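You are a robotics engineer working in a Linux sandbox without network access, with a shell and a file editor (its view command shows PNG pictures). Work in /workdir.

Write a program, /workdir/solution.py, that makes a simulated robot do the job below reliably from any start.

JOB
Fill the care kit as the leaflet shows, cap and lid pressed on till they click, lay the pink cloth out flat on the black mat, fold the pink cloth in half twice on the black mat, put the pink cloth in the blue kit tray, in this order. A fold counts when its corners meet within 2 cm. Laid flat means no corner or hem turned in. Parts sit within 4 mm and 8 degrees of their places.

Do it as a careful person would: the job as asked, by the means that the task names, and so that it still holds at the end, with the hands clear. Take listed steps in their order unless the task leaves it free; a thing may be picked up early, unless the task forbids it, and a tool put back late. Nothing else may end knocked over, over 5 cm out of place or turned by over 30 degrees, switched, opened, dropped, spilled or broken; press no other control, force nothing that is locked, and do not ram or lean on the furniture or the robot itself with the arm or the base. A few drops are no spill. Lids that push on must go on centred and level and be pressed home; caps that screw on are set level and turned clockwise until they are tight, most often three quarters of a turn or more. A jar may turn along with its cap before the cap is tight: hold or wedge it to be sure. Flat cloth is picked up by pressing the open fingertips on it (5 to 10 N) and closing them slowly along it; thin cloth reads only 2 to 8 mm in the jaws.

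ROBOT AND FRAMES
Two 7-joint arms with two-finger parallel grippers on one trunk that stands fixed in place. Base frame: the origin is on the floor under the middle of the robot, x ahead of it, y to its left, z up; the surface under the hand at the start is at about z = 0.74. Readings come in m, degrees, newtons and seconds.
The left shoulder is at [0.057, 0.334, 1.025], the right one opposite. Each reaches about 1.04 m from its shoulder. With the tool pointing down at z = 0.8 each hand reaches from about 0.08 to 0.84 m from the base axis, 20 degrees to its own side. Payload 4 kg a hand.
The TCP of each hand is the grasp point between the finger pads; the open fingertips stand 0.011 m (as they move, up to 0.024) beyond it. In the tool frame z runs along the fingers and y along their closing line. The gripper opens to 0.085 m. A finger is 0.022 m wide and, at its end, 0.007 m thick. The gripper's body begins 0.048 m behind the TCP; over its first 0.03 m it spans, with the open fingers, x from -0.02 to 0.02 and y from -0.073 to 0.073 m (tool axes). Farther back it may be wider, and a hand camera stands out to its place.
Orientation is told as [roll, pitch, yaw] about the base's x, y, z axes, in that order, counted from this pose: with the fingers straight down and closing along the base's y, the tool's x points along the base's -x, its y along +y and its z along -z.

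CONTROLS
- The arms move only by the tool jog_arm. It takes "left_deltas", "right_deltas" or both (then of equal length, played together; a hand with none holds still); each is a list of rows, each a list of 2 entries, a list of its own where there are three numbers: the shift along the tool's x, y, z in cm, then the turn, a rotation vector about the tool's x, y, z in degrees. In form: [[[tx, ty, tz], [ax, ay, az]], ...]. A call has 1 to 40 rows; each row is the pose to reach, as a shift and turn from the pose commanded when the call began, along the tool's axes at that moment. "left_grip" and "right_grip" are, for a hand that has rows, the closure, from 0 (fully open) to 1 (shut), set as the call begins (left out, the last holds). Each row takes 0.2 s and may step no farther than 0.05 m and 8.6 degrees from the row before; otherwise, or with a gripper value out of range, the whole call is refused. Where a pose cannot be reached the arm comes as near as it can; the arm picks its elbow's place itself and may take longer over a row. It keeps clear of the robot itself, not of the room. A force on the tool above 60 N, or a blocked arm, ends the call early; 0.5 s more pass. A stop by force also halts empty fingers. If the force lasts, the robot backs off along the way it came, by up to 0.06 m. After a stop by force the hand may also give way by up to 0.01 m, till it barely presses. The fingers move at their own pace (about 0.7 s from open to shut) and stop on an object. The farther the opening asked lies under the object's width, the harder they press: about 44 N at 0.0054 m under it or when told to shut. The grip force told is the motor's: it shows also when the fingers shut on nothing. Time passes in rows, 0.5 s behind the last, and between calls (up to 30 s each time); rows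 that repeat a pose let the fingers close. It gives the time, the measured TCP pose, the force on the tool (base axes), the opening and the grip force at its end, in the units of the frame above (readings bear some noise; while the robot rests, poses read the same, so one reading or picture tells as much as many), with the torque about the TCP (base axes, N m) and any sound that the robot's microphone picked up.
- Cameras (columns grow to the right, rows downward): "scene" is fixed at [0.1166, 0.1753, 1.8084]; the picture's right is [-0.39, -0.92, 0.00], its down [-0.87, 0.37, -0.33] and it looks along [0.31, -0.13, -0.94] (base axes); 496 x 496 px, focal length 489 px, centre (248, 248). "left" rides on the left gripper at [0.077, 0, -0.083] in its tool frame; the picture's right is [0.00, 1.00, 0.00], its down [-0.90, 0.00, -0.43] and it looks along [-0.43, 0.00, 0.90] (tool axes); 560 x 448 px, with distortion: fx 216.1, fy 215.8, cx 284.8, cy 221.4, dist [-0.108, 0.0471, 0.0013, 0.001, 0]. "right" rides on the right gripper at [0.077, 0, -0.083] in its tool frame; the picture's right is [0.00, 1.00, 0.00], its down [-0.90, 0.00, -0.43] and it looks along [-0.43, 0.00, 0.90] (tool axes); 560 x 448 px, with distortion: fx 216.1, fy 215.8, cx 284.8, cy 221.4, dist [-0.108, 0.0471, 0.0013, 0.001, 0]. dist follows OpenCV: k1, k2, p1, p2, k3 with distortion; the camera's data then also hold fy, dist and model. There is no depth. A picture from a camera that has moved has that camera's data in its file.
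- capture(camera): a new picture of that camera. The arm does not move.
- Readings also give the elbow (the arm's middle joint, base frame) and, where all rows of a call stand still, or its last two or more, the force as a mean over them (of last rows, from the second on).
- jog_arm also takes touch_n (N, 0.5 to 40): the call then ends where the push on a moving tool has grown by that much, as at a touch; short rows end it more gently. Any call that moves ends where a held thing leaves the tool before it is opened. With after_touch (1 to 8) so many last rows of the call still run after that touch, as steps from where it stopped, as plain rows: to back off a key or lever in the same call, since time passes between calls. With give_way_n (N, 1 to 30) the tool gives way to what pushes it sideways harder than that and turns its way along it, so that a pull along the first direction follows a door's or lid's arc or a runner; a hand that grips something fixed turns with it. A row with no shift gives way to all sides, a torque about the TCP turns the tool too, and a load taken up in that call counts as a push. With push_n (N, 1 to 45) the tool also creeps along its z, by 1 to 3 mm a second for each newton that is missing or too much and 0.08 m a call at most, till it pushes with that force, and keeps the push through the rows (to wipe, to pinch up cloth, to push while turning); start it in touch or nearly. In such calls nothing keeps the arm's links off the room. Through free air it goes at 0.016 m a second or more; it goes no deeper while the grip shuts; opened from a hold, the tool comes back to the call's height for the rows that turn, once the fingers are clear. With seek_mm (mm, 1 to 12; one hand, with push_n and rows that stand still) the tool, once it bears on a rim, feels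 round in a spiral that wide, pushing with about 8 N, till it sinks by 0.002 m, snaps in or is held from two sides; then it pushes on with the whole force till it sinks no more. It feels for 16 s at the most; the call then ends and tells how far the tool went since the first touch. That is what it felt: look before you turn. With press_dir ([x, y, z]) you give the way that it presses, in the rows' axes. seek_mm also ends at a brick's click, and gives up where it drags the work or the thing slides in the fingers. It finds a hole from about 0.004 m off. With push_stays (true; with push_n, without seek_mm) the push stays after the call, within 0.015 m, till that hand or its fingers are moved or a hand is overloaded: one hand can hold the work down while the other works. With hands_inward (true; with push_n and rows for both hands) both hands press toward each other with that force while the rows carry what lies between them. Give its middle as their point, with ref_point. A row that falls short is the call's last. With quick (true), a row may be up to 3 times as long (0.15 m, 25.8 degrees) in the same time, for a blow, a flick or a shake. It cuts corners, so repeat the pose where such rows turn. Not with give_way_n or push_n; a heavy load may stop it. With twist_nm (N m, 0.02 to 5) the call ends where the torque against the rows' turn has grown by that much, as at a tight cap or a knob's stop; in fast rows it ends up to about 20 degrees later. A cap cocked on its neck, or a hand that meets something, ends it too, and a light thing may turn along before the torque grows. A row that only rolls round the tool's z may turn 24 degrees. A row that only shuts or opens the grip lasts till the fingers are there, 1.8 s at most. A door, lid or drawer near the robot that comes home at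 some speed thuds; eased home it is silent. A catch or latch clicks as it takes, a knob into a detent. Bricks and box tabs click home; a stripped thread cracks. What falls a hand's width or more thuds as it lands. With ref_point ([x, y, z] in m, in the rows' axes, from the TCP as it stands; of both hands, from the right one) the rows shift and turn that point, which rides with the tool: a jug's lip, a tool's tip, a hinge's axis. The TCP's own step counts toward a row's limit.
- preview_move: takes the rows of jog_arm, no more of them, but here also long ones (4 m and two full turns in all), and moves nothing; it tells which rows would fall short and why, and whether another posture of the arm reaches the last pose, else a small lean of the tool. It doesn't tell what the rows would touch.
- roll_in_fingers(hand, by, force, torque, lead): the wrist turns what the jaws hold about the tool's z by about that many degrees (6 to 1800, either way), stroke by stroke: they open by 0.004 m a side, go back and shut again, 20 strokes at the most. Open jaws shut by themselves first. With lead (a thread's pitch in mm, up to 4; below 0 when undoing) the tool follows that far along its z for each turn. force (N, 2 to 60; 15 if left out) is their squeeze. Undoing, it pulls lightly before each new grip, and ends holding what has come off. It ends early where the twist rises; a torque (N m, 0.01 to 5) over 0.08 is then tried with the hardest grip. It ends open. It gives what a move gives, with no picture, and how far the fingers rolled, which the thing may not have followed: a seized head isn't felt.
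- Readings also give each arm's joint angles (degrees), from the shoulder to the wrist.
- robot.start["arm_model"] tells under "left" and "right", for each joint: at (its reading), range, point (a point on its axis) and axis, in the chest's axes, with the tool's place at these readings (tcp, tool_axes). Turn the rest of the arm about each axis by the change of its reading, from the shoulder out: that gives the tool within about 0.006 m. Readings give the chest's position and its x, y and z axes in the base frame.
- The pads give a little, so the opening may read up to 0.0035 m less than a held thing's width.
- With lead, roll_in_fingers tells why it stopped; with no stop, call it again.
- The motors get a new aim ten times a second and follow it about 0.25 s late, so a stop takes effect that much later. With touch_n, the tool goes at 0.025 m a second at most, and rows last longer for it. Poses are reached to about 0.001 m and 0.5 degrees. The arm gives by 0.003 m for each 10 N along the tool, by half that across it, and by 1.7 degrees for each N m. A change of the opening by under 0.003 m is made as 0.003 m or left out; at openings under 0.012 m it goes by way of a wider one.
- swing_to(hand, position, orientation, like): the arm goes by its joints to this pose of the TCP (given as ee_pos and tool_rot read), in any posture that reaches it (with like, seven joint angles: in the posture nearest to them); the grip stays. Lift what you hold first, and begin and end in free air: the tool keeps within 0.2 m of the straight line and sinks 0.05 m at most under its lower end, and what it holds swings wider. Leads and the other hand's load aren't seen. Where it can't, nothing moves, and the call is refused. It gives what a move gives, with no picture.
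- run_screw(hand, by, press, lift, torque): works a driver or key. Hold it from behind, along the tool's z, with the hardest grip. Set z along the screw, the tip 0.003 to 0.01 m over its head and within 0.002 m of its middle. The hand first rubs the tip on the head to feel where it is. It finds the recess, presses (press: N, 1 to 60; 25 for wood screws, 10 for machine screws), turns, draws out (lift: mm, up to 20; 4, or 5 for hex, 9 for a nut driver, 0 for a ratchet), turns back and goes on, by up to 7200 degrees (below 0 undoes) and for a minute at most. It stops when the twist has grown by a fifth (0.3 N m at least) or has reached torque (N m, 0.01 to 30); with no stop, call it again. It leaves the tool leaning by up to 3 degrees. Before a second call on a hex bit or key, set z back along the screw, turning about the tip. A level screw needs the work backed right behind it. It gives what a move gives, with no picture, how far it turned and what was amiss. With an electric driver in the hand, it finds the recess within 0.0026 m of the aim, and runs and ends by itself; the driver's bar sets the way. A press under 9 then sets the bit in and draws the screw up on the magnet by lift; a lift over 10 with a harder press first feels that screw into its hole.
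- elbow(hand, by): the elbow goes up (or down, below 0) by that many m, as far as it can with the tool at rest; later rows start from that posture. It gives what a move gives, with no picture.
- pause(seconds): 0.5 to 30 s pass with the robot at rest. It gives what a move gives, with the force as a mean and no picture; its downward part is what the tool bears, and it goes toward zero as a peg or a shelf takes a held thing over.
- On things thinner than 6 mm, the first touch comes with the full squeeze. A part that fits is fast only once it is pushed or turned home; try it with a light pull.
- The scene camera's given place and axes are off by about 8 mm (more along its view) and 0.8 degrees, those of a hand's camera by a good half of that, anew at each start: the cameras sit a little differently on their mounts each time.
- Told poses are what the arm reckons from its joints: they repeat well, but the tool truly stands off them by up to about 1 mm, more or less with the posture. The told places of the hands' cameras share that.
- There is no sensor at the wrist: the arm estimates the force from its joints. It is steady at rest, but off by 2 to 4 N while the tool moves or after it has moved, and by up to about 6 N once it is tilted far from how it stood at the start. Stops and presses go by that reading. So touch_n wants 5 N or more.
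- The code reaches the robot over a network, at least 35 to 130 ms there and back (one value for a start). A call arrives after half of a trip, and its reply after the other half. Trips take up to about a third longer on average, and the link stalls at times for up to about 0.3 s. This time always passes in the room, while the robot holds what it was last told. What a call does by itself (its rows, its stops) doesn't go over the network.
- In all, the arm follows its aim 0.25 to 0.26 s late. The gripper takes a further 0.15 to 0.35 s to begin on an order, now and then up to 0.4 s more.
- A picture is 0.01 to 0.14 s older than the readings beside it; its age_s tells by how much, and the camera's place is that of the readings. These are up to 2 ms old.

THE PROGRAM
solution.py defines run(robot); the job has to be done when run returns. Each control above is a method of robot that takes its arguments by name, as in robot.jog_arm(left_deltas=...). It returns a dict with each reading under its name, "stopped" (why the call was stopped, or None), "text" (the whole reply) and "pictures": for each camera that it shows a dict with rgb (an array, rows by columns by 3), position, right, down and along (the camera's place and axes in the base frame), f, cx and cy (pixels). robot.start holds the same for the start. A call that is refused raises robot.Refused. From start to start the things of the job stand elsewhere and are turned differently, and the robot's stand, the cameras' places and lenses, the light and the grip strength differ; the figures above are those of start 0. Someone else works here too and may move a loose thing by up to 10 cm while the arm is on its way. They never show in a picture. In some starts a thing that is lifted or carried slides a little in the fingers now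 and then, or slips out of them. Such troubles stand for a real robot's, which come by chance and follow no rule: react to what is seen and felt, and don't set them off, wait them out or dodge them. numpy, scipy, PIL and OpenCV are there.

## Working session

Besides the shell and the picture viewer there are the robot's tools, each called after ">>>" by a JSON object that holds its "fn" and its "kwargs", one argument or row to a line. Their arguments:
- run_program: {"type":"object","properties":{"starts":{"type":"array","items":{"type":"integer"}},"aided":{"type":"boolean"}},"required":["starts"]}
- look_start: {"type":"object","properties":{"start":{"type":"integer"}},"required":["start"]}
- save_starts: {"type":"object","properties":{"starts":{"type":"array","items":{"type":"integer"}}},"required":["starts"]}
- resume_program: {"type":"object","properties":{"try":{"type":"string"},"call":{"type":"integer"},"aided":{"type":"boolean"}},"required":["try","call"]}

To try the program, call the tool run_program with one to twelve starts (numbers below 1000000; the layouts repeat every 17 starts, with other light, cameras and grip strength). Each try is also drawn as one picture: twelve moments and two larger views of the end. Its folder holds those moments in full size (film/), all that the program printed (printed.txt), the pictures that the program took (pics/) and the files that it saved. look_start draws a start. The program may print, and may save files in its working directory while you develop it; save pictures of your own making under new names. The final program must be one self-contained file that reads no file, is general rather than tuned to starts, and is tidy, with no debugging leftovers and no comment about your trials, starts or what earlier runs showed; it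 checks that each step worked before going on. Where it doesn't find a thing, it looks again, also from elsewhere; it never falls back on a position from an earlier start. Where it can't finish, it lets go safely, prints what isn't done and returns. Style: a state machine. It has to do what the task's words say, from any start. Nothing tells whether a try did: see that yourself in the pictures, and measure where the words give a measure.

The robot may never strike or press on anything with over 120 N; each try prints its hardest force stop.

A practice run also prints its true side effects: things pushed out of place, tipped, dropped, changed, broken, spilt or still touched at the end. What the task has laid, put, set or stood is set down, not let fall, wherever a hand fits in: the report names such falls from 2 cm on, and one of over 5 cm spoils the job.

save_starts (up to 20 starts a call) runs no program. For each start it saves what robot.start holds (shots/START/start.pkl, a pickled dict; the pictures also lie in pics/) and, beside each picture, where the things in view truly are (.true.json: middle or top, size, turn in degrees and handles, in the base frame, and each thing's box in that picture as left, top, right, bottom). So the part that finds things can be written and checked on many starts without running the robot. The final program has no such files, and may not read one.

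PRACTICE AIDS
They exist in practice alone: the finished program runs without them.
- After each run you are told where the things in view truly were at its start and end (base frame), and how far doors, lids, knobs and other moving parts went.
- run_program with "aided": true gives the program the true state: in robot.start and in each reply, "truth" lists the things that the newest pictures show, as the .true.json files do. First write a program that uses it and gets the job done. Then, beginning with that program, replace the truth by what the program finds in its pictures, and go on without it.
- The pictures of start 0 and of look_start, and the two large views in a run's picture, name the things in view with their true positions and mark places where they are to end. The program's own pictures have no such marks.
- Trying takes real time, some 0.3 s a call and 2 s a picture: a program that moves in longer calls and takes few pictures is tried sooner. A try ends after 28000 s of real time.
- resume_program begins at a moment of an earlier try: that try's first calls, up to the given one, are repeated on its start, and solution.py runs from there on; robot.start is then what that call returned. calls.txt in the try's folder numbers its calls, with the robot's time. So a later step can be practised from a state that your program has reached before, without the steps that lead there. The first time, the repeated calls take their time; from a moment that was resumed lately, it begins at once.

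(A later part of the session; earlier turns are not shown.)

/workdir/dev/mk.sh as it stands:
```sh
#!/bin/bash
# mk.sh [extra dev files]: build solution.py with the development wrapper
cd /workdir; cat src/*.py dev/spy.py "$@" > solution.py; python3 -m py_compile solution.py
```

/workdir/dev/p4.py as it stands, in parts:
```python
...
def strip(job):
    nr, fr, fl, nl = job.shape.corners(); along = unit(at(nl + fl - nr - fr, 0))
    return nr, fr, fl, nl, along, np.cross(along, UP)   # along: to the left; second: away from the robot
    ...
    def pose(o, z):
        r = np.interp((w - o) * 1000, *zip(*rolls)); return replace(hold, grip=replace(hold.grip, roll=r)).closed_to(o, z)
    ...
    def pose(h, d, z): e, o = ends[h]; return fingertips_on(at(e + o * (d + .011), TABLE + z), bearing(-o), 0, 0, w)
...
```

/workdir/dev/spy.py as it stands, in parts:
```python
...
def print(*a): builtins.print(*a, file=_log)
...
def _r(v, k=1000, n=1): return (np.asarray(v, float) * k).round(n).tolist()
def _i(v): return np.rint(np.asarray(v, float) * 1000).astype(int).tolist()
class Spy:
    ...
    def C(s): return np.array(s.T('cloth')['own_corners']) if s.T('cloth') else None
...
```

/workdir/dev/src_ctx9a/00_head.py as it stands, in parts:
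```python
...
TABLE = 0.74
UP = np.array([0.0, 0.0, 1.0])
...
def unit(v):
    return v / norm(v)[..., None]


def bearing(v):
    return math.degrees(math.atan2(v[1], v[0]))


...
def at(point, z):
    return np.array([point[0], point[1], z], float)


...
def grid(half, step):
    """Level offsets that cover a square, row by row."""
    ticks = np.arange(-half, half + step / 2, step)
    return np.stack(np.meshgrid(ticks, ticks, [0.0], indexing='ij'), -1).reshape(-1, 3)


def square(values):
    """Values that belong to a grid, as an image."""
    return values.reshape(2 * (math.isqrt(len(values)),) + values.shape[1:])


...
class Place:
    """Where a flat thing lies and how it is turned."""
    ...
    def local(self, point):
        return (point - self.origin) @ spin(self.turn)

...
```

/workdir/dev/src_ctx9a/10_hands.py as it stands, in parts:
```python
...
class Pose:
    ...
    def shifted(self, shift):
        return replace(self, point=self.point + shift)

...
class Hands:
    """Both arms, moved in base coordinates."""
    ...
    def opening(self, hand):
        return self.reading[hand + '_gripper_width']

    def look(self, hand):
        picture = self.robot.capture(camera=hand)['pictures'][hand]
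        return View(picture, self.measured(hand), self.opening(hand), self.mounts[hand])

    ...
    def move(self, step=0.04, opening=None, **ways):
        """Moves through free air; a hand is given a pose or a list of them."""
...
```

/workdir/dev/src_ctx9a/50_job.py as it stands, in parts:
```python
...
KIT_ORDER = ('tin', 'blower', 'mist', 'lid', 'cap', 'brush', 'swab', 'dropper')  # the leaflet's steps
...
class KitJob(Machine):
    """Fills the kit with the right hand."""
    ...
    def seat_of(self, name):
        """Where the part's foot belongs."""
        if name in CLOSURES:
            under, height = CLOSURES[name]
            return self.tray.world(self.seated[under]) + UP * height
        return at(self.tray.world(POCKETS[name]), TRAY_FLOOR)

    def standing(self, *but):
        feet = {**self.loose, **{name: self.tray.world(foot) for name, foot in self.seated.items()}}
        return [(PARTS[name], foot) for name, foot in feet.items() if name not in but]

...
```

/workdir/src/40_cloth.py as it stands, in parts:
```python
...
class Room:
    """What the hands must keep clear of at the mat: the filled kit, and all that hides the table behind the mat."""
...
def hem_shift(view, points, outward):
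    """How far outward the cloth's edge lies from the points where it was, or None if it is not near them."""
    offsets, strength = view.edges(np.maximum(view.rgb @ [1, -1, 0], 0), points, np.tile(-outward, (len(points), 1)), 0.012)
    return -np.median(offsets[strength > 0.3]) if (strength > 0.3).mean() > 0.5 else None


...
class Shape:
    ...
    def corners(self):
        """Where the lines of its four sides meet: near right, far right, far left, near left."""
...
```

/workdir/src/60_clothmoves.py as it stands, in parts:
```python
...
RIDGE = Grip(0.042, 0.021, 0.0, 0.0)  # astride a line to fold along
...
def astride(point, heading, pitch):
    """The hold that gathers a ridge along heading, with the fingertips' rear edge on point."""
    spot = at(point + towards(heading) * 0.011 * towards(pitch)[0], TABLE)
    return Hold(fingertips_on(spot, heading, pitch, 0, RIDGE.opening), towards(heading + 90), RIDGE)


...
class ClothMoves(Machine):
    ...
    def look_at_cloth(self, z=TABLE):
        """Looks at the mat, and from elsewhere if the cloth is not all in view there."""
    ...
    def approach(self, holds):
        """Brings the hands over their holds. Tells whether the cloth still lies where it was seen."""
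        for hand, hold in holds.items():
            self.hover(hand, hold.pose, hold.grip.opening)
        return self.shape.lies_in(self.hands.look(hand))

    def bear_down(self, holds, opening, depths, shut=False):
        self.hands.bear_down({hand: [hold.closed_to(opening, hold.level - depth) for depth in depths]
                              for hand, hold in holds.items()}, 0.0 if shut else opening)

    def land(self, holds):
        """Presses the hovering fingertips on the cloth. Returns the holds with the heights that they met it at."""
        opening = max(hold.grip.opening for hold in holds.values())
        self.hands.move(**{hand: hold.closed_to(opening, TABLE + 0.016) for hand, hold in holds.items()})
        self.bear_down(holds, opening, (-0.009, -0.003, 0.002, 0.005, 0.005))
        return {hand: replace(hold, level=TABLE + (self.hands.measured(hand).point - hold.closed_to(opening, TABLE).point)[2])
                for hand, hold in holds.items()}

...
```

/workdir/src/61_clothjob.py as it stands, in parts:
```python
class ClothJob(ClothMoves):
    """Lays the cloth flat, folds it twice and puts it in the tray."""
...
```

```bash
cd /workdir && cat src/50_job.py; cat dev/spy.py dev/res.py dev/nokit.py dev/e30.py dev/p5.py
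```

```text
# ---------------------------------------------------------------------------- the state machines

REST = {'left': Pose(np.array([0.5, 0.35, 1.05]), 0, 20), 'right': Pose(np.array([0.4, -0.4, 1.05]), 20, 20)}
OVER_PARTS = TABLE + 0.11  # nothing of the kit stands this high


def lookout(hand, point, height, heading=0.0, pitch=0.0):
    """The pose that has the hand's camera straight above point."""
    return reaching(hand, CAMERA_ON_TOOL, at(point, TABLE + height), heading, pitch)


class Machine:
    """Each state is a method that does one step and returns the next state, or None at the end."""

    def __init__(self, hands):
        self.hands = hands
        self.tries = {}

    def run(self):
        state = self.begin
        while state:
            try:
                state = state()
            except Interrupted as reason:
                print('Interrupted:', reason)
                self.count('recover', 12)
                state = self.recover

    def count(self, what, most):
        """Counts a try at something and gives up when there have been too many."""
        self.tries[what] = self.tries.get(what, 0) + 1
        if self.tries[what] > most:
            raise GiveUp(f'too many tries: {what}')
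        return self.tries[what]

    def look_from(self, hand, pose, opening=None):
        now = self.hands.pose[hand]
        self.hands.move(**{hand: [now.at_least(min(pose.point[2], OVER_PARTS + 0.03)), pose]}, opening=opening)
        return self.hands.look(hand)


KIT_ORDER = ('tin', 'blower', 'mist', 'lid', 'cap', 'brush', 'swab', 'dropper')  # the leaflet's steps
CLOSURES = {'lid': ('tin', 0.024), 'cap': ('mist', 0.066)}  # what it closes, and how high it sits on that
FINGER_ROOM = 0.016


class KitJob(Machine):
    """Fills the kit with the right hand."""

    def __init__(self, hands):
        super().__init__(hands)
        self.tray = None
        self.views = []  # the last survey of the loose parts
        self.loose = {}  # name: foot, of the parts on the table
        self.seated = {}  # name: foot in the tray's frame
        self.held = None  # (name, the hand's pose at the part's foot)
        self.goal = None  # the hand's pose when the held part is home

    # ---- finding the kit

    def begin(self):
        for hand in ('left', 'right'):
            self.hands.swing(hand, REST[hand])
        self.hands.set_opening(FULL_OPENING, 'left', 'right')
        return self.calibrate

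    def empty_pockets(self):
        return [name for name in POCKETS if name not in self.seated]

    def find_tray(self):
        """Looks over the table from one spot after another till the tray shows."""
        for spot in ((0.52, -0.2), (0.42, -0.05), (0.62, -0.3), (0.45, -0.4)):
            view = self.look_from('right', lookout('right', spot, 0.45, pitch=12))
            rough = spot_tray(view)
            if rough:
                self.tray, _, share = align(tray_outline(self.empty_pockets()), rough, [view])
                if share > 0.35:
                    return view
        raise GiveUp('the tray is nowhere to be seen')

    def calibrate(self):
        """Finds how the right camera sits on its hand, from views of the pockets from several sides."""
        self.count('calibrate', 3)
        views = [self.find_tray()]
        block = self.tray.world([-0.1, 0, 0])
        ahead = azimuth('right', block)
        for heading, height in ((0, 0.23), (90, 0.23), (0, 0.32), (-90, 0.23)):
            spot = block + 0.02 * towards(ahead + heading)
            views.append(self.look_from('right', lookout('right', spot, height, ahead + heading)))
        self.tray, mount, share = align(tray_outline(POCKETS), self.tray, views, self.hands.mounts['right'])
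        if share < 0.75:
            return self.calibrate
        self.hands.mounts['right'] = mount
        return self.survey

    def survey(self):
        """Finds the parts that are still on the table."""
        spots = ((-0.12, -0.1), (0.03, -0.12), (0.16, -0.14), (0.18, -0.33), (0.03, -0.33), (-0.12, -0.33))
        self.views = [self.look_from('right', lookout('right', self.tray.origin + [x, y, 0], 0.36, pitch=16))
                      for x, y in spots]
        feet = self.tray.origin + [0.08, -0.15, 0] + grid(0.36, 0.004)
        feet = feet[(np.abs(self.tray.local(feet)[:, :2]) > TRAY_HALF + 0.005).any(1)]
        self.loose = {}
        for name, part in PARTS.items():
            if name not in self.seated:
                foot, likeness = part.spot(self.views, feet)
                if likeness > 0.35:
                    self.loose[name] = foot
                    feet = feet[norm(feet - foot) > part.radius + 0.006]
        return self.pick

    # ---- filling the kit

    def seat_of(self, name):
        """Where the part's foot belongs."""
        if name in CLOSURES:
            under, height = CLOSURES[name]
            return self.tray.world(self.seated[under]) + UP * height
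        return at(self.tray.world(POCKETS[name]), TRAY_FLOOR)

    def standing(self, *but):
        feet = {**self.loose, **{name: self.tray.world(foot) for name, foot in self.seated.items()}}
        return [(PARTS[name], foot) for name, foot in feet.items() if name not in but]

    def setting_pose(self, name, pitch):
        under = CLOSURES.get(name, (name,))[0]
        return best_pose(PARTS[name], self.seat_of(name), pitch, 0.008, self.tray, self.standing(name, under))

    def picking_pose(self, name):
        """The hold that leaves most room, both where the part stands and where it goes."""
        best = (math.inf, None)
        for pitch in sorted(range(-36, 37, 4), key=abs):
            if abs(pitch) / 6 < best[0]:
                cost, pose = best_pose(PARTS[name], self.loose[name], pitch, FINGER_ROOM, self.tray,
                                       self.standing(name), self.views)
                if pose:
                    cost += abs(pitch) / 6 + self.setting_pose(name, pitch)[0]
                    best = min(best, (cost, pose), key=lambda option: option[0])
        if best[1] is None:
            raise GiveUp(f'the {name} is out of reach')
        return best[1]

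    def look_down_on(self, point, pose, hanging=0.025):
        """A view from straight above point, with the hand turned much as in pose and its load over all parts."""
        above = replace(pose, pitch=np.clip(pose.pitch, -8, 16)).holding(CAMERA_ON_TOOL, point)
        above = above.at_least(OVER_PARTS + hanging)
        if not reachable('right', above):
            heading = azimuth('right', point) if pose.pitch >= 0 else pose.heading
            above = lookout('right', point, 0.25 + hanging, heading)
        self.hands.move(right=[self.hands.pose['right'].at_least(OVER_PARTS + hanging), above])
        return self.hands.look('right')

    def measure(self, name, foot, pose, views=()):
        """The exact foot of the part if it stands at about the given one, else None."""
        part = PARTS[name]
        view = self.look_down_on(foot, pose)
        foot = at(centre_of_rings(view, foot + UP * part.rim_height, part.rim_radius), foot[2])
        return foot if part.likeness([view, *views], np.array([foot + UP * part.height / 2]))[0] > 0.3 else None

    def pick(self):
        name = next((name for name in KIT_ORDER if name not in self.seated), None)
        if name is None:
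            return None
        self.count(name, 5)
        if name not in self.loose:
            return self.survey
        part, pose = PARTS[name], self.picking_pose(name)
        foot = self.measure(name, self.loose[name], pose)
        if foot is None:
            return self.survey
        pose = holding_pose(part, foot, pose.heading, pose.pitch)
        self.hands.move(right=pose.at_least(OVER_PARTS + 0.025), opening=part.width + FINGER_ROOM)
        if self.hands.feel('right', pose, 8):
            raise Interrupted('the fingers met something')
        self.hands.set_opening(part.width - 0.011, 'right')
        if not -0.009 < self.hands.opening('right') - part.width < 0.003:
            raise Interrupted('the fingers are empty')
        self.held = name, pose.shifted(-foot)
        del self.loose[name]
        return self.carry

    def carry(self):
        name, hold = self.held
        part = PARTS[name]
        pose = self.setting_pose(name, hold.pitch)[1]
        view = self.look_down_on(self.seat_of(name), pose, hold.point[2])
        tray, _, share = align(tray_outline(self.empty_pockets()), self.tray, [view])
        if share < 0.35:
            self.find_tray()
            return self.carry
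        self.tray = tray
        seat = self.seat_of(name)
        if name in CLOSURES:
            under = PARTS[CLOSURES[name][0]]
            rim = centre_of_rings(view, at(seat, TRAY_FLOOR + under.rim_height), under.rim_radius)
            entry = TRAY_FLOOR + under.height
        else:
            rim = centre_of_rings(view, at(seat, BLOCK_TOP), POCKETS[name][2])
            entry = BLOCK_TOP
        self.goal = holding_pose(part, at(rim, seat[2]), pose.heading, hold.pitch)
        self.hands.move(right=[self.goal.at_least(OVER_PARTS + hold.point[2]),
                               self.goal.shifted(UP * (entry - seat[2] + 0.02))])
        return self.press_on if name in CLOSURES else self.insert

    def short_of_goal(self):
        return self.hands.measured('right').point[2] - self.goal.point[2]

    def insert(self):
        self.hands.feel('right', self.goal.shifted(-UP * 0.004))
        if self.short_of_goal() > 0.003:
            self.hands.press('right', 12, 3, seek_mm=4)
        return self.let_go

    def press_on(self):
        self.hands.feel('right', self.goal.shifted(-UP * 0.004))
        for force in (20, 30):
            if not self.hands.heard_click():
                self.hands.press('right', force, 6)
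        return self.let_go

    def let_go(self):
        name, _ = self.held
        self.hands.set_opening(PARTS[name].width + 0.008, 'right')
        self.held = None
        self.hands.move(right=self.hands.pose['right'].at_least(OVER_PARTS + 0.035))
        seat = self.seat_of(name)
        foot = self.measure(name, seat, self.hands.pose['right'], [self.hands.look('right')])
        if foot is None or norm(foot - seat) > 0.003:
            return self.survey
        self.seated[name] = self.tray.local(seat)
        return self.pick

    def recover(self):
        self.held = None
        self.hands.set_opening(min(FULL_OPENING, self.hands.opening('right') + 0.015), 'right')
        return self.survey


# ---- development wrapper
import builtins, time as _time, pickle as _pickle
CAP = 1e9
_log = open('log.txt', 'a', buffering=1)
def print(*a): builtins.print(*a, file=_log)
_NAMES = dict(tin='silver polish tin', blower='red dust blower', mist='blue mist bottle', lid='purple tin lid', cap='orange pump cap', brush='yellow port brush', swab='green swab tube', dropper='brown dropper bottle', tray='blue kit tray', cloth='pink cloth', mat='black mat')
def _r(v, k=1000, n=1): return (np.asarray(v, float) * k).round(n).tolist()
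def _i(v): return np.rint(np.asarray(v, float) * 1000).astype(int).tolist()
class Spy:
    def __init__(s, r):
        s.r = r; s.start = r.start; s.Refused = r.Refused; s.n = 0; s.truth = {}; s.t0 = _time.time(); s.take(r.start); s.last = r.start; s.job = None; s.story = []; s.state = ''; s.dbg = None
    def take(s, out):
        s.truth.update({t['name']: t for t in out.get('truth', [])})
    def T(s, n): return s.truth.get(_NAMES[n])
    def C(s): return np.array(s.T('cloth')['own_corners']) if s.T('cloth') else None
    def __getattr__(s, name):
        def call(**kw):
            out = getattr(s.r, name)(**kw); s.n += 1; s.take(out)
            if name != 'capture': s.last = out
            notes = ' '.join(l for l in out['text'].split('\n') if not l.startswith(('left_', 'right_', 'time_s', 'chest', 'left joints', 'right joints', 'truth')))
            if name == 'capture':
                h = kw['camera']; print(f'  #{s.n} capture {h}')
                if h == 'scene': return out
                cv2.imwrite(f'shot_{s.n:03d}.png', out['pictures'][h]['rgb'][..., ::-1]) if isinstance(s.job, ClothJob) else 0; q = s.job.hands.measured(h); _pickle.dump((out['pictures'][h], (q.point, *q.angles), s.job.hands.opening(h), s.job.hands.mounts.get(h), out.get('truth')), open(f'cap_{s.n:03d}.pkl', 'wb'))
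            else:
                hs = [h for h in ('left', 'right') if h + '_deltas' in kw or kw.get('hand') == h]
                opts = {k: (round(float(v), 2) if isinstance(v, float) else v) for k, v in kw.items() if not k.endswith('deltas') and k not in ('press_dir', 'position', 'orientation', 'like')}
                print(f'  #{s.n} t={out["time_s"]}', opts, *[f"{h[0]} {_r(out[h+'_ee_pos'])} {out[h+'_tool_rot']} F={out[h+'_force']} w={out[h+'_gripper_width']*1000:.1f}/{out[h+'_gripper_force']}" for h in hs], notes[:260])
                if getattr(s.job, 'held', None) and s.T(s.job.held[0]): t = s.T(s.job.held[0]); print('      inhand', s.job.held[0], _r(np.array(t['centre']) - out['right_ee_pos'], n=0), t['tilt'])
                if isinstance(s.job, ClothJob) and s.job.mat and s.T('cloth'): print('      cloth', _i(s.C() - s.job.mat.origin), s.T('cloth').get('lies_open'))
            return out
        return call
def _trace(cls, name, show=None):
    f = getattr(cls, name)
    def g(self, *a, **k):
        if show is None:
            SPY.job = self; SPY.state = name; print(f'STATE {name} t={SPY.last.get("time_s")} wall={_time.time()-SPY.t0:.0f}')
            if SPY.last.get('time_s', 0) > CAP and name in ('inspect', 'survey', 'pick'): raise GiveUp('CAP')
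        out = f(self, *a, **k)
        if show: print('   ', name, show(self, out, *a))
        return out
    g.__name__ = name
    setattr(cls, name, g)
def _tracef(name, show):
    f = globals()[name]
    def g(*a, **k):
        out = f(*a, **k); print('   ', name, show(out, *a)); return out
    globals()[name] = g
def _err(n, p):
    t = SPY.T(n)
    return f'{n} {_r(p)}' + (f' err {_r((np.array(p) - t["centre"])[:2])} z {t["foot_top_z"]} tilt {t["tilt"]}' if t else '')
_PN = {id(p): n for n, p in PARTS.items()}
_HELP = {'find_mat', 'empty_pockets', 'standing', 'short_of_goal', 'holds', 'let_go_', 'look_at_cloth'}
for _c in (KitJob, ClothJob):
    for _n in [n for n, f in vars(_c).items() if hasattr(f, '__code__') and n not in _HELP and f.__code__.co_argcount == 1 and not f.__code__.co_flags & 4]: _trace(_c, _n)
_trace(KitJob, 'measure', lambda s, o, n, *a: None if o is None else _err(n, o))
_trace(KitJob, 'picking_pose', lambda s, o, n: (n, o.angles.round()))
_trace(Part, 'spot', lambda s, o, *a: (_err(_PN[id(s)], o[0]), round(float(o[1]), 2)))
_tracef('align', lambda o, *a: (_r(o[0].origin[:2]), round(o[0].turn, 2), None if o[1] is None else _r(o[1]), round(float(o[2]), 2)))
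_tracef('centre_of_rings', lambda o, v, g, *a: (_r(o), 'moved', _r((o - g)[:2])))

def _px(p): return tuple(int(round(x)) for x in ((SPY.dbg[1][1] + .27 - p[1]) * 1000, (SPY.dbg[1][0] + .27 - p[0]) * 1000))
def _save(): cv2.imwrite(SPY.dbg[2], SPY.dbg[0])
def _note(text):
    SPY.story.append(text); print('  NOTE', text)
    if SPY.dbg: SPY.dbg[3] += 1; cv2.putText(SPY.dbg[0], text, (4, 540 - 24 * SPY.dbg[3]), 0, .8, (0, 255, 255), 2, cv2.LINE_AA); _save()
def _drawn(o, view, middle, room, z=TABLE):
    shape, whole = o
    if shape is None or not whole: return None
    cells = at(middle, z) + grid(0.27, 0.001)[::-1]
    im = np.ascontiguousarray(square(np.stack([view.sample(view.rgb[..., k], cells) for k in (2, 1, 0)], -1)).astype(np.uint8))
    im[square((room.gap(cells) > 0) & (room.gap(cells) < .006))] = (0, 0, 200)
    SPY.dbg = [im, middle, f'dbg_{SPY.n:03d}.png', 0]
    for t in shape.tips:
        c = (0, 255, 0) if t.flaw < 2 else (0, 160, 255)
        cv2.circle(im, _px(t.point), 5, c, 1, cv2.LINE_AA); cv2.putText(im, f'{t.flaw:.1f}', np.add(_px(t.point), (7, -5)).tolist(), 0, .6, c, 1, cv2.LINE_AA)
    C = SPY.C()
    if C is not None:
        for k, c in enumerate(C):
            cv2.drawMarker(im, _px(c), (255, 255, 0), cv2.MARKER_TILTED_CROSS, 7); cv2.putText(im, f'c{k}' + (f':{(c[2]-TABLE)*1000:.0f}' if c[2] > TABLE + .0075 else ''), np.add(_px(c), (5, 18)).tolist(), 0, .6, (255, 255, 0), 1, cv2.LINE_AA)
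    _note(f'{shape.area / SIDE ** 2 * 100:.0f}'); print('    open', SPY.T('cloth') and SPY.T('cloth').get('lies_open'))
    folds = getattr(SPY.job, 'folds', 0)
    if C is not None and folds == 1:
        o = np.argsort(-C[:, 1]); L, R = (sorted(k, key=lambda i: -SPY.flat[i, 0]) for k in (o[:2], o[2:]))
        _note('T-B' + ''.join(str(_i((C[k[1]] - C[k[0]])[:2])).replace(' ', '') for k in (L, R)))
    elif C is not None and folds == 2: _note(f'all{_i(norm(C[:, None] - C).max())}'); _note(''.join(str(_i((C[k] - C[np.argmax(SPY.flat @ [1, -1, 0])])[:2])).replace(' ', '') for k in np.argsort(-SPY.flat @ [2, -1, 0])[1:]))
    elif C is not None: SPY.flat = C
    return round(shape.area, 4), [(_i(t.point[:2] - room.mat.origin[:2]), round(t.angle), round(float(t.flaw), 1)) for t in shape.tips]
_tracef('cloth_shape', _drawn)
_tracef('hem_shift', lambda o, *a: o and _r(o))
def _slid(s, o, way):
    cv2.arrowedLine(SPY.dbg[0], _px(way[0].tip), _px(way[-1].tip), (0, 0, 255), 2, cv2.LINE_AA, tipLength=.1); _save(); SPY.story.append({'smooth': 'S', 'draw_out': 'D', 'centre': 'C', 'iron': 'I'}.get(SPY.state, '?'))
    return [(_i(q.tip - s.mat.origin), q.angles.round().tolist()) for q in way]
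_trace(ClothMoves, 'slide', _slid)
def _pinched(s, o, holds):
    out = []
    for h, hold in holds.items():
        p = hold.pose.point + hold.pose.axes[:, 2] * tip_length(hold.grip.opening); y = hold.pose.axes[:, 1] * hold.grip.opening / 2
        cv2.line(SPY.dbg[0], _px(p - y), _px(p + y), (255, 0, 0) if s.holding(h) else (0, 0, 255), 2, cv2.LINE_AA); cv2.putText(SPY.dbg[0], h[0], np.add(_px(p), (6, 0)).tolist(), 0, .6, (255, 0, 0), 1, cv2.LINE_AA)
        out.append((h, hold.pose.angles.round().tolist(), round(hold.turn), s.hands.opening(h)))
    _save(); SPY.story.append('P' + '/'.join(f'{s.hands.opening(h) * 1000:.1f}' for h in holds))
    return out
_trace(ClothMoves, 'gather', _pinched)
_trace(Shape, 'lies_in', lambda s, o, v: o or _note('MOVED'))
_trace(Shape, 'is_flat', lambda s, o, sl: (o, _i(s.lack), s.whole.turn))
_trace(Shape, 'is_rectangle', lambda s, o, w, l: (o, _i(sorted(cv2.minAreaRect(s.outline[:, :2].astype(np.float32))[1])), round(s.area / w / l, 2)))
def _trailed(s, o, *a):
    SPY.story.append('J' + '/'.join(f'{v * 1000:.1f}' for v in o.values())); return o
_trace(ClothMoves, 'trail', _trailed)
_run = run
def run(robot):
    global SPY
    SPY = Spy(robot)
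    try: _run(SPY)
    finally: print('STORY', ' '.join(SPY.story))
    pass


# ---- set-up for resumed experiments (aided): truth for mat and tray, no obstacles
def setup(robot, mat=(0.432, 0.08), mount=(0.00025,0.00195,-0.0047,0.00213,-0.0015,0.0072)):
    robot.start = robot.pause(seconds=0.5)
    hands = Hands(robot); kit = KitJob(hands); hands.mounts['left'] = np.array(mount)
    kit.tray = Place(np.array([mat[0] - .007, mat[1] - .34, TABLE]))
    for n in KIT_ORDER: kit.seated[n] = kit.tray.local(kit.seat_of(n))
    job = SPY.job = ClothJob(hands, kit.tray, kit.standing())
    job.mat = Place(at(mat, TABLE))
    job.room = Room(job.mat, [], job.tray, job.standing)
    job.room.gaps = np.maximum(job.mat.origin[0] + 0.25 - square(job.mat.origin + grid(0.6, Room.STEP))[..., 0], 0)
    return job
def variant():
    f = '/workdir/dev/counter'; n = int(open(f).read()); open(f, 'w').write(str(n + 1)); return n
def shot(job, tag, hand='left'):
    v = job.hands.look(hand); cv2.imwrite(f'shot_{SPY.n:03d}_{tag}.png', v.rgb[..., ::-1].astype(np.uint8)); return v
def say(job, tag):
    print('SAY', tag, _i(SPY.C() - job.mat.origin), 'top', _i(SPY.T('cloth')['top_z'] - TABLE), SPY.T('cloth')['lies_open'])


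def _run(robot):
    hands = Hands(robot); kit = SPY.job = KitJob(hands)
    kit.begin(); kit.calibrate()
    for n in KIT_ORDER: kit.seated[n] = kit.tray.local(kit.seat_of(n))
    try: ClothJob(hands, kit.tray, kit.standing()).run()
    except GiveUp as reason: print('Not done:', reason)
CAP = 350
_inspect0 = ClothJob.inspect
def _inspect(self):
    folds = self.folds; state = _inspect0(self)
    if folds and not self.folds: _note('REJECTED'); return self.fold_twice if folds == 1 else None
    return state
ClothJob.inspect = _inspect
_hs = hem_shift
def hem_shift(view, points, outward):
    cv2.imwrite(f'hem_{SPY.n:03d}.png', view.rgb[..., ::-1].astype(np.uint8)); return _hs(view, points, outward)
T0 = np.array([0, 0, tip_length(0)])
def nudge(job, p, by, hand='left'):
    H = job.hands; q = lambda p, z: tipat(hand, p, z, 0)
    job.come_down(hand, q(p, .003), 0.0)
    H.bear_down({hand: [q(p, .005), q(p, .001), q(p, -.001), q(p, -.001)]})
    H.bear_down(H.paths({hand: [q(p + by, -.001), q(p + by, -.001), q(p + by, .008)]}, .004)); H.move(**{hand: q(p + by, .04)})
def hold_at(spot, heading, pitch, grip=MIDDLE): return Hold(fingertips_on(at(spot, TABLE), heading, pitch, 0, grip.opening), towards(heading + 90), grip)
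def trail2(job, onward, end, wipe=0.025, drag=0.035, top=0.165, low=0.006, film=True, turn=0.0, slack=0.0):
    H = job.hands; poses = dict(H.pose); mid = at(np.mean([q.tip for q in poses.values()], 0), TABLE)
    def st(p, z, t=turn): return {h: replace(q, heading=q.heading + t).holding(T0, at(p + spin(t) @ (q.tip - mid) * (1 - slack), TABLE + z)) for h, q in poses.items()}
    job.carry([st(mid, .04, 0)], .012); say(job, f'lifted jaws {[H.opening(h) for h in poses]} F {H.reading["left_force"]}'); film and shot(job, 'lift', 'right')
    begin = end - onward * (0.133 + drag)
    job.carry([st(mid, top, 0), st(begin - onward * .02, top)], .02); say(job, 'hanging'); film and shot(job, 'hang', 'right')
    job.carry([st(begin, .128), st(begin + onward * .07, .07), st(end - onward * .025, .02), st(end, low)], .015); say(job, 'down'); film and shot(job, 'down', 'right')
    H.play({h: [H.pose[h]] * 2 for h in poses}, RELEASE)
    job.carry([st(end + onward * wipe, low)], .008); job.carry([st(end + onward * wipe, .06)], .015)
    now = H.pose['right']; H.move(right=[now.shifted([-.03, -.08, .08]), REST['right']])
def fold2b(job, geo, band=.003, pitch=25, far_pitch=0, inside=.014, grip=MIDDLE, **kw):
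    H = job.hands; nr, fr, fl, nl, along, far = geo; hd = bearing(far)
    edge = job.shape.hem(-far, (nr + nl) / 2); spine = job.shape.hem(far, (fr + fl) / 2)
    holds = {'left': hold_at(spine - far * inside, hd, far_pitch, grip), 'right': hold_at(edge + far * (band + .011 * math.cos(math.radians(pitch))), hd, pitch, grip)}
    print('SAY edge', _i(edge - job.mat.origin), 'spine', _i(spine - job.mat.origin))
    job.pinch(holds); say(job, f'pinched {[H.opening(h) for h in holds]}'); close_up(job, 'shut', 'right'); close_up(job, 'shutl', 'left')
    trail2(job, -along, at((edge + spine) / 2, TABLE) - along * .075, **kw); result(job)
```

```bash
cd /workdir && cat > dev/res.py <<'EOF'


# ---- set-up for resumed experiments (aided): given mat and mounts, no obstacles
import re as _re
def setup(robot, log):
    """log: the log of the try that is resumed; mat, tray and mounts are read from it."""
    rows = [eval(l.split('align', 1)[1]) for l in open(log) if l.strip().startswith('align')]
    rows = [r for r in rows if r[2]]
    (tray, tturn, rmount, _), (mat, mturn, lmount, _) = rows[0], rows[-1]
    robot.start = robot.pause(seconds=0.5)
    hands = Hands(robot); kit = KitJob(hands)
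    hands.mounts = {'left': np.array(lmount) / 1000, 'right': np.array(rmount) / 1000}
    kit.tray = Place(at(np.array(tray) / 1000, TABLE), tturn)
    for n in KIT_ORDER: kit.seated[n] = kit.tray.local(kit.seat_of(n))
    job = SPY.job = ClothJob(hands, kit.tray, kit.standing())
    job.mat = Place(at(np.array(mat) / 1000, TABLE), mturn)
    job.room = Room(job.mat, [], job.tray, job.standing)
    job.room.gaps = np.maximum(job.mat.origin[0] + 0.2 - square(job.mat.origin + grid(0.6, Room.STEP))[..., 0], 0)
    SPY.flat = np.array([[1, 1, 0], [1, -1, 0], [-1, -1, 0], [-1, 1, 0]])
    return job
def variant():
    f = '/workdir/dev/counter'; n = int(open(f).read()); open(f, 'w').write(str(n + 1)); return n
def shot(job, tag, hand='left'):
    v = job.hands.look(hand); cv2.imwrite(f'x_{SPY.n:03d}_{tag}.png', v.rgb[..., ::-1].astype(np.uint8)); return v
def say(job, tag):
    print('SAY', tag, _i(SPY.C() - job.mat.origin), 'jaws', [_r(job.hands.opening(h)) for h in ('left', 'right')])
EOF
grep -n "align" runs/075_start12/log.txt | head; grep -n "STORY" runs/075_start*/log.txt | cut -c1-330; sed -n '/#89 /,$p' runs/075_start12/log.txt | cut -c1-250 | head -80; cat dev/mm.py
```

```text
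9:    align ([477.5, -105.4], 0.89, [], 0.96)
18:    align ([474.3, -110.6], -0.05, [-0.6, 5.2, 11.9, 2.4, 3.4, -2.4], 1.0)
39:    align ([481.4, 229.6], 0.02, [-1.2, 3.1, -1.1, 5.3, -0.6, -1.0], 1.01)
runs/075_start0/log.txt:468:STORY 22 D 48 D 64 S 82 S 90 S 92 S 92 S 93 S 94 S 93 S 93 S 98 I 97 P2.0/0.0 91 S 95 I 98 C 99 P1.7/0.7 86 S
runs/075_start1/log.txt:358:STORY 29 D 76 S 88 S 87 S 94 S 95 S 96 S 96 S 96 I 96 P2.1/2.1 J2.1/2.1 49 T-B[-1,1][1,1] P2.7/1.7 J2.1/1.7 32 all145 [23,63][-102,8][-110,6] REJECTED
runs/075_start11/log.txt:462:STORY 33 D 74 S S 90 S 92 S 91 S 93 S 92 C 91 S 97 S 98 S 98 P2.3/2.3 J2.3/2.3 49 T-B[-3,0][2,-5] P2.3/3.6 J2.9/3.9 25 all17 [-2,2][11,-2][-5,-6] P1.6 24 all44 [-2,4][9,-5][-24,-34]
runs/075_start12/log.txt:272:STORY 31 D 63 S 84 S 87 S 97 C 98 P2.1/2.1 J2.1/2.1 49 T-B[1,4][2,3] P2.3/1.7 J2.1/1.7 31 all139 [34,67][-87,12][-93,11] REJECTED
runs/075_start2/log.txt:296:STORY 32 D 75 S 89 S 89 S 96 S 96 S 98 P2.3/2.3 J2.3/2.3 49 T-B[-1,-3][9,-1] P2.9/2.1 J2.1/2.1 31 all159 [40,66][-109,11][-105,12] REJECTED
runs/075_start3/log.txt:468:STORY 31 D 65 S 72 S 56 D 52 D 52 D 59 S 81 S 77 S 89 S 87 S 84 S 83 C 82 S 90 S 92 S 91 S 89 S 88 C
runs/075_start4/log.txt:276:STORY 28 D 48 D 65 S 74 S 93 S 97 P2.0/2.4 J2.0/2.4 50 T-B[-1,-2][2,2] P2.4/2.0 J2.0/2.0 31 all142 [14,62][-120,16][-114,15] REJECTED
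runs/075_start5/log.txt:424:STORY 29 D 74 S 89 S 88 S 94 S 96 S 96 S 96 I 96 C 95 S 96 P2.6/2.6 J2.6/2.6 49 T-B[-2,2][-2,2] P1.9/2.9 J1.9/3.5 24 all45 [1,34][22,-6][2,28] P7.0 26 all64 [3,0][19,-9][-12,-57]
runs/075_start6/log.txt:327:STORY 32 D 80 S 95 S 96 S 97 I 96 P2.3/2.3 J2.3/2.3 49 T-B[-1,3][10,1] P2.7/3.0 J3.0/3.4 24 all12 [0,-2][12,-2][3,-7] P1.5 25 all53 [6,-1][12,0][3,-52]
runs/075_start8/log.txt:280:STORY 26 D 72 S 96 C 97 P2.0/2.4 J2.0/2.4 49 T-B[-3,-5][3,-3] P2.8/4.0 J2.8/3.6 24 all11 [0,1][9,-5][2,-7] P1.6 23 all19 [-1,1][7,-10][4,-17]
  #89 capture left
  NOTE 49
    open 0.53
  NOTE T-B[1,4][2,3]
    cloth_shape (0.0438, [([-94, -181], 94, 0.4), ([53, -176], 89, 0.1), ([53, 117], 90, 0.0), ([-94, 119], 93, 0.4)])
    is_rectangle (True, [150, 301], 0.99)
STATE fold_twice t=189.1 wall=549
  #90 t=192.7 {'left_grip': 0.51} l [507.0, 199.7, 832.8] [-0.2, -0.1, 179.9] F=[-0.1, -0.8, -0.1] w=42.4/0.1 
      cloth [[-95, -181, 1], [-95, 116, 1], [-94, 120, 1], [-93, -178, 2]] 0.53
  #91 t=197.1 {'right_grip': 0.51} r [364.0, 199.4, 829.9] [0.3, 25.0, -179.8] F=[-0.2, -0.6, 0.0] w=42.0/0.0 
      cloth [[-95, -181, 1], [-95, 116, 1], [-94, 120, 1], [-93, -178, 2]] 0.53
  #92 capture right
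    lies_in True
  #93 t=198.5 {} l [506.7, 199.0, 778.7] [0.0, 0.0, -180.0] F=[0.0, -0.6, -1.2] w=42.4/0.1 
      cloth [[-95, -181, 1], [-95, 116, 1], [-94, 120, 1], [-93, -178, 2]] 0.53
  #94 t=200.1 {'left_grip': 0.51} l [506.8, 199.4, 763.4] [0.0, 0.1, 180.0] F=[-3.0, -0.1, 10.0] w=42.8/1.1 
      cloth [[-95, -181, 1], [-95, 116, 1], [-94, 120, 1], [-93, -178, 2]] 0.53
  #95 t=200.8 {'left_grip': 0.51} l [510.9, 198.7, 763.2] [0.0, 0.0, 180.0] F=[-4.0, 0.1, 7.4] w=42.8/1.4 
      cloth [[-95, -181, 1], [-95, 116, 1], [-92, 117, 1], [-93, -175, 2]] 0.53
  #96 t=201.6 {'left_grip': 0.51} l [515.0, 198.9, 763.3] [0.0, -0.1, 180.0] F=[-5.0, -1.0, 8.4] w=42.8/1.3 
      cloth [[-94, -179, 1], [-94, 114, 1], [-90, 114, 2], [-92, -173, 2]] 0.53
  #97 capture right
    hem_shift -3.5
  #98 t=203.0 {} r [392.0, 199.0, 780.7] [0.3, 25.0, -179.8] F=[-0.1, 0.6, 2.3] w=42.0/0.0 
      cloth [[-94, -179, 1], [-94, 114, 1], [-90, 114, 2], [-92, -173, 2]] 0.53
  #99 t=204.5 {'right_grip': 0.51} r [392.0, 200.2, 765.3] [0.2, 25.1, -179.9] F=[-2.4, -2.5, 8.7] w=42.4/1.1 
      cloth [[-94, -179, 1], [-94, 114, 1], [-90, 114, 2], [-92, -173, 2]] 0.53
  #100 t=205.8 {'left_grip': 0.58, 'right_grip': 0.58} l [516.2, 198.5, 764.4] [0.0, -0.1, 180.0] F=[-3.0, -0.2, 6.6] w=33.2/1.8 r [392.2, 199.9, 766.4] [-0.1, 25.3, 180.0] F=[-0.7, -1.1, 9.0] w=32.8/1.9 
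      cloth [[-94, -177, 1], [-92, 114, 1], [-86, 113, 2], [-91, -168, 2]] 0.5
  #101 t=206.9 {'left_grip': 0.65, 'right_grip': 0.65} l [516.7, 198.8, 764.8] [0.0, 0.0, 180.0] F=[-2.5, 0.1, 7.3] w=28.8/2.2 r [392.1, 199.5, 766.5] [0.0, 25.5, 180.0] F=[0.7, -0.1, 7.3] w=29.6/2.6 
      cloth [[-94, -176, 1], [-91, 112, 1], [-85, 110, 2], [-90, -167, 2]] 0.49
  #102 t=208.1 {'left_grip': 0.72, 'right_grip': 0.72} l [517.2, 198.4, 765.2] [0.0, 0.2, 180.0] F=[-2.1, -0.1, 7.4] w=21.2/2.0 r [392.2, 199.6, 766.9] [-0.3, 25.3, 179.8] F=[0.9, 0.6, 6.4] w=20.8/1.4 
      cloth [[-96, -171, 1], [-91, 110, 1], [-85, 106, 2], [-92, -162, 2]] 0.49
  #103 t=209.2 {'left_grip': 0.79, 'right_grip': 0.79} l [517.4, 198.3, 765.3] [0.0, 0.4, 180.0] F=[-2.2, -0.6, 8.8] w=16.8/1.7 r [392.0, 199.4, 767.0] [0.2, 25.3, -180.0] F=[-0.7, -0.1, 6.8] w=17.2/2.3 
      cloth [[-96, -170, 1], [-91, 108, 1], [-85, 104, 2], [-90, -160, 2]] 0.5
  #104 t=210.9 {'left_grip': 0.86, 'right_grip': 0.86} l [517.7, 197.9, 765.4] [0.1, 0.4, 179.9] F=[-1.5, -0.9, 7.6] w=10.5/1.7 r [392.3, 199.4, 766.7] [-0.4, 25.1, 179.6] F=[1.0, -1.3, 6.1] w=12.0/0.0 
      cloth [[-99, -162, 1], [-95, 101, 1], [-88, 97, 2], [-92, -153, 2]] 0.46
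  #105 t=212.0 {'left_grip': 1.0, 'right_grip': 1.0} l [517.0, 198.5, 765.3] [0.0, 0.5, 179.9] F=[-0.8, -0.3, 3.8] w=2.7/9.5 r [391.8, 199.8, 766.9] [-0.1, 25.1, 179.8] F=[2.1, 0.8, 3.2] w=1.7/40.8 
      cloth [[-101, -159, 1], [-95, 101, 1], [-88, 95, 2], [-93, -149, 2]] 0.46
  #106 t=213.0 {'left_grip': 1.0, 'right_grip': 1.0} l [515.9, 198.9, 767.6] [0.0, 0.3, 179.9] F=[-0.5, -0.9, -0.9] w=2.3/8.1 r [391.2, 199.8, 769.5] [0.1, 24.9, 179.8] F=[0.8, 0.9, 0.6] w=1.7/41.1 
      cloth [[-99, -160, 1], [-95, 101, 1], [-89, 96, 2], [-92, -151, 2]] 0.45
    gather [('left', [-0.0, 0.0, 0.0], 0, 0.0023), ('right', [-0.0, 25.0, 0.0], 0, 0.0017)]
  #107 t=214.6 {} l [516.7, 199.4, 804.4] [0.0, 0.3, 179.9] F=[-0.5, -1.3, -1.8] w=2.1/7.1 r [391.1, 199.4, 801.8] [0.1, 25.0, 179.8] F=[0.5, 0.2, -2.5] w=1.7/41.1 
      cloth [[-94, -158, 1], [-93, 96, 1], [-88, 86, 2], [-87, -146, 2]] 0.45
  #108 t=217.7 {} l [549.1, 292.7, 929.5] [0.0, 0.1, 179.9] F=[-0.1, -0.9, 0.0] w=2.1/6.9 r [423.8, 292.4, 926.9] [0.1, 25.0, 179.8] F=[-1.3, -0.4, 1.4] w=1.7/40.7 
      cloth [[48, -2, 1], [24, 72, 1], [-50, 63, 35], [-46, 50, 35]] 0.13
  #109 t=222.1 {} l [548.4, 104.0, 770.6] [-0.2, 0.1, 179.9] F=[-1.7, 0.5, 0.6] w=2.1/6.8 r [423.8, 104.3, 768.0] [0.1, 25.0, 179.8] F=[-0.3, 1.6, 1.4] w=1.7/41.0 
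      cloth [[43, -7, 1], [78, 53, 1], [-47, 2, 1], [-44, 5, 1]] 0.31
  #110 t=223.6 {'left_grip': 0.65, 'right_grip': 0.65} l [548.3, 104.1, 770.5] [-0.1, 0.1, 179.9] F=[-1.3, 0.1, -0.1] w=30.0/0.0 r [423.9, 104.3, 767.9] [0.1, 25.0, 179.8] F=[-0.4, 1.3, 1.2] w=29.6/0.1 
      cloth [[43, -7, 1], [77, 61, 1], [-51, 6, 1], [-44, 5, 1]] 0.32
  #111 t=225.2 {} l [548.1, 79.5, 770.6] [-0.2, 0.0, 179.9] F=[0.0, 0.2, -0.3] w=30.0/0.1 r [424.0, 80.0, 768.0] [0.0, 25.0, 179.8] F=[-0.9, 2.3, 0.2] w=29.6/0.0 
      cloth [[43, -7, 1], [77, 60, 1], [-50, 4, 1], [-44, 5, 1]] 0.33
  #112 t=226.7 {} l [548.8, 79.8, 825.5] [-0.1, 0.1, 179.9] F=[0.0, -0.3, -0.7] w=30.0/0.1 r [423.2, 79.6, 822.9] [0.1, 24.9, 179.7] F=[0.5, -0.9, 0.4] w=29.6/0.1 
      cloth [[43, -7, 1], [77, 60, 1], [-50, 4, 1], [-44, 5, 1]] 0.33
  #113 t=230.7 {} r [400.7, -400.6, 1049.6] [0.0, 20.2, -159.9] F=[-0.6, 0.5, 0.9] w=29.6/0.0 
      cloth [[43, -7, 1], [77, 60, 1], [-50, 4, 1], [-44, 5, 1]] 0.33
    trail {'left': 0.0021, 'right': 0.0017}
STATE inspect t=230.7 wall=773
  #114 t=233.2 {'left_grip': 0.0} l [417.4, 230.3, 1067.1] [0.3, 7.8, 179.8] F=[-0.8, -1.0, -0.8] w=85.3/0.1 
      cloth [[43, -7, 1], [77, 60, 1], [-50, 4, 1], [-44, 5, 1]] 0.33
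  #115 capture left
  NOTE 31
    open 0.33
  NOTE all139
  NOTE [34,67][-87,12][-93,11]
    cloth_shape (0.0276, [([-50, -142], 91, 0.4), ([92, -135], 113, 2.8), ([145, 1], 103, 1.6), ([75, 61], 97, 1.8), ([-51, 6], 91, 2.2)])
    is_rectangle (np.False_, [198, 201], 1.24)
    is_rectangle (np.False_, [198, 201], 0.62)
    is_flat (False, 180, np.float64(2.0))
  NOTE REJECTED
STORY 31 D 63 S 84 S 87 S 97 C 98 P2.1/2.1 J2.1/2.1 49 T-B[1,4][2,3] P2.3/1.7 J2.1/1.7 31 all139 [34,67][-87,12][-93,11] REJECTED
"""montage across runs: mm.py RUNNO 'slice' cols scale [crop]"""
import sys, glob, os, re, cv2, numpy as np
no = sys.argv[1]; sl = sys.argv[2]; cols = int(sys.argv[3]); sc = float(sys.argv[4])
crop = eval(sys.argv[5]) if len(sys.argv) > 5 else None
L = []
for d in sorted(glob.glob(f'/workdir/runs/{no}*'), key=lambda d: (d.split('/')[-1][:3], int(re.findall(r'\d+', d)[-1]))):
    fs = [f for f in sorted(glob.glob(d + '/pics/*.png'), key=lambda f: int(os.path.basename(f).split('_')[0])) if '/000_' not in f]
    fs = eval(f'fs[{sl}]')
    for f in ([fs] if isinstance(fs, str) else fs):
        im = cv2.imread(f)
        if im.shape[0] == 496: im = cv2.resize(im, (448, 448)); im = np.hstack([im, np.zeros((448, 112, 3), np.uint8)])
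        if crop: im = im[crop[1]:crop[3], crop[0]:crop[2]]
        im = cv2.resize(im, None, fx=sc, fy=sc, interpolation=cv2.INTER_AREA if sc < 1 else cv2.INTER_CUBIC)
        cv2.putText(im, d.split('_', 1)[-1].replace('start', 's') + ' ' + os.path.basename(f)[:-4], (4, 14), 0, 0.5, (0, 255, 255), 1, cv2.LINE_AA)
        L.append(im)
while len(L) % cols: L.append(np.zeros_like(L[0]))
cv2.imwrite('/workdir/v/m.png', np.vstack([np.hstack(L[i:i + cols]) for i in range(0, len(L), cols)]))
```

```bash
cd /workdir && for s in 1 2 4 12 5 6 8 11; do echo s$s; sed -n '/STATE fold_twice/,/trail/p' runs/075_start$s/log.txt | grep -E "hem_shift|grip': 1.0|grip': 0.86" | sed -E 's/F=\[[^]]*\]//g; s/\{[^}]*\}//' | cut -c1-200; done
cat > dev/e31.py <<'EOF'
def fold2_try(job, pull=.01, inside=.003, back_push=0., pitch=25, flip=True, film=False, w=.042, depth=.004, go=True):
    H = job.hands; shape = job.shape
    near_right, far_right, far_left, near_left = shape.corners()
    along = unit(near_left + far_left - near_right - far_right); back = np.cross(along, UP)
    hem, spine = shape.hem(-back, (near_right + near_left) / 2), shape.hem(back, (far_right + far_left) / 2)
    def right_hold(p):
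        h = astride(p, bearing(back), pitch)
        if flip: h = replace(h, pose=replace(h.pose, heading=h.pose.heading + 180, pitch=-pitch))
        return h
    holds = {'left': astride(spine - back * (0.028 + pull), bearing(back), 0), 'right': right_hold(hem)}
    job.approach(holds)
    left = job.land({'left': holds['left']})['left']
    for _ in range(2):
        left = replace(left, pose=left.pose.shifted(back * pull / 2)); job.bear_down({'left': left}, RIDGE.opening, [0.004])
    v = shot(job, 'pulled', 'right'); say(job, 'pulled')
    shift = hem_shift(v, hem + np.linspace(-0.025, 0.025, 11)[:, None] * along, -back)
    holds = {'left': left, **job.land({'right': right_hold(hem + back * (inside - (shift or 0)))})}
    film and shot(job, 'landed', 'right')
    if back_push:
        holds['left'] = replace(left, pose=left.pose.shifted(-back * back_push)); job.bear_down(holds, RIDGE.opening, [0.004] * 2)
        film and shot(job, 'pushed', 'right')
    for opening in np.arange(.036, .0115, -.006):
        job.bear_down(holds, opening, [depth]); film and shot(job, f'w{opening*1000:.0f}', 'right')
    job.bear_down(holds, 0.004, [0.002] * 3, shut=True); film and shot(job, 'shut', 'right')
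    job.bear_down(holds, 0.004, [-0.003] * 2, shut=True); say(job, 'pinched')
    if film:
        H.move(**{h: H.pose[h].shifted(UP * .02) for h in holds}, step=.01); shot(job, 'lifted', 'right'); say(job, 'lifted')
    return holds
def _run(robot):
    job = setup(robot, '/workdir/runs/075_start12/log.txt'); job.folds = 1
    job.look_at_cloth(TABLE + .002)
    fold2_try(job, film=True)
EOF
dev/mk.sh dev/res.py dev/e31.py
```

```text
s1
    hem_shift -2.2
  #135 t=287.0  l [617.0, 51.2, 765.9] [0.1, 0.1, -179.9]  w=11.5/1.3 r [491.3, 50.7, 767.6] [0.1, 25.0, -179.7]  w=12.4/2.0 
  #136 t=288.1  l [616.4, 50.8, 765.8] [0.2, 0.4, -179.8]  w=3.2/8.2 r [491.3, 51.5, 767.4] [-0.1, 24.8, -179.8]  w=1.7/41.2 
  #137 t=289.1  l [615.0, 51.1, 768.0] [0.1, 0.2, -179.8]  w=2.7/6.8 r [489.7, 50.3, 769.6] [0.1, 24.5, -179.7]  w=1.7/40.8 
s2
    hem_shift -2.2
  #113 t=238.8  l [518.7, 196.2, 765.9] [0.0, 0.1, -180.0]  w=12.0/2.3 r [391.5, 197.5, 767.2] [-0.3, 25.0, 179.7]  w=12.0/1.8 
  #114 t=239.9  l [518.4, 196.6, 765.8] [0.1, 0.3, -180.0]  w=3.6/5.8 r [392.4, 198.0, 767.4] [-0.1, 25.2, 179.9]  w=2.1/28.7 
  #115 t=240.9  l [517.2, 197.5, 767.6] [0.0, 0.2, -180.0]  w=2.9/3.4 r [391.2, 198.1, 770.0] [0.1, 25.0, -179.9]  w=2.1/28.5 
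s4
    hem_shift -3.7
  #106 t=224.3  l [467.4, 148.6, 765.6] [-0.1, 0.1, 179.2]  w=11.2/0.1 r [341.0, 153.5, 767.0] [-0.5, 25.1, 179.1]  w=11.2/0.5 
  #107 t=225.6  l [467.3, 148.6, 765.6] [0.1, 0.3, 179.6]  w=3.1/11.2 r [340.1, 151.3, 766.7] [-0.3, 24.9, 179.2]  w=2.0/7.4 
  #108 t=226.6  l [466.7, 149.8, 768.7] [0.0, 0.2, 179.6]  w=2.4/8.3 r [339.9, 150.8, 768.6] [-0.2, 24.8, 179.3]  w=2.0/6.9 
s12
    hem_shift -3.5
  #104 t=210.9  l [517.7, 197.9, 765.4] [0.1, 0.4, 179.9]  w=10.5/1.7 r [392.3, 199.4, 766.7] [-0.4, 25.1, 179.6]  w=12.0/0.0 
  #105 t=212.0  l [517.0, 198.5, 765.3] [0.0, 0.5, 179.9]  w=2.7/9.5 r [391.8, 199.8, 766.9] [-0.1, 25.1, 179.8]  w=1.7/40.8 
  #106 t=213.0  l [515.9, 198.9, 767.6] [0.0, 0.3, 179.9]  w=2.3/8.1 r [391.2, 199.8, 769.5] [0.1, 24.9, 179.8]  w=1.7/41.1 
s5
    hem_shift -3.5
  #141 t=290.7  l [612.6, 151.5, 765.5] [0.1, 0.5, -179.9]  w=11.2/1.5 r [488.4, 151.6, 766.7] [-0.2, 25.1, -179.8]  w=11.2/0.2 
  #142 t=292.4  l [612.2, 150.8, 765.4] [0.0, 0.0, -179.8]  w=1.9/5.8 r [488.3, 151.2, 766.7] [-0.3, 25.3, 179.8]  w=3.2/13.6 
  #143 t=293.4  l [611.3, 151.3, 767.5] [-0.1, -0.1, -179.8]  w=1.9/6.0 r [486.9, 150.1, 769.2] [-0.1, 25.1, 179.9]  w=2.9/13.5 
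s6
    hem_shift -1.5
  #108 t=231.5  l [618.1, 197.2, 766.0] [0.0, 0.3, -179.5]  w=9.9/2.7 r [492.3, 199.9, 767.7] [-0.2, 25.5, -179.8]  w=10.6/1.0 
  #109 t=232.7  l [617.3, 197.7, 766.0] [-0.1, 0.5, -179.5]  w=3.4/13.3 r [492.5, 199.2, 767.4] [-0.2, 25.2, -179.8]  w=3.4/7.5 
  #110 t=233.6  l [616.4, 197.3, 768.0] [0.0, 0.2, -179.5]  w=2.7/11.1 r [491.3, 197.6, 769.3] [0.0, 25.0, -179.7]  w=3.0/5.7 
s8
    hem_shift -1.7
  #90 t=191.8  l [616.8, 48.4, 766.2] [0.2, 0.5, -179.6]  w=11.2/1.4 r [491.3, 50.2, 765.4] [-0.4, 25.2, -179.4]  w=11.6/0.5 
  #91 t=193.0  l [616.4, 49.7, 766.0] [0.2, 0.3, -179.6]  w=3.2/11.5 r [490.8, 49.3, 765.3] [-0.1, 25.0, -179.3]  w=4.0/8.1 
  #92 t=194.0  l [615.6, 49.8, 768.4] [0.1, 0.2, -179.6]  w=2.8/9.4 r [490.0, 48.8, 766.9] [0.0, 24.8, -179.3]  w=4.0/8.5 
s11
    hem_shift -1.7
  #158 t=313.9  l [570.2, 249.8, 765.7] [0.1, 0.4, -179.2]  w=11.2/1.4 r [443.1, 250.2, 766.8] [0.0, 25.2, -179.4]  w=10.9/0.9 
  #159 t=315.1  l [569.4, 250.3, 765.6] [-0.2, 0.1, -179.2]  w=2.9/7.1 r [443.5, 249.9, 766.8] [0.1, 25.1, -179.4]  w=3.6/7.7 
  #160 t=316.0  l [568.0, 251.0, 767.6] [-0.2, -0.1, -179.2]  w=2.3/6.3 r [442.7, 250.2, 769.3] [0.0, 25.0, -179.4]  w=3.6/7.0 
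```

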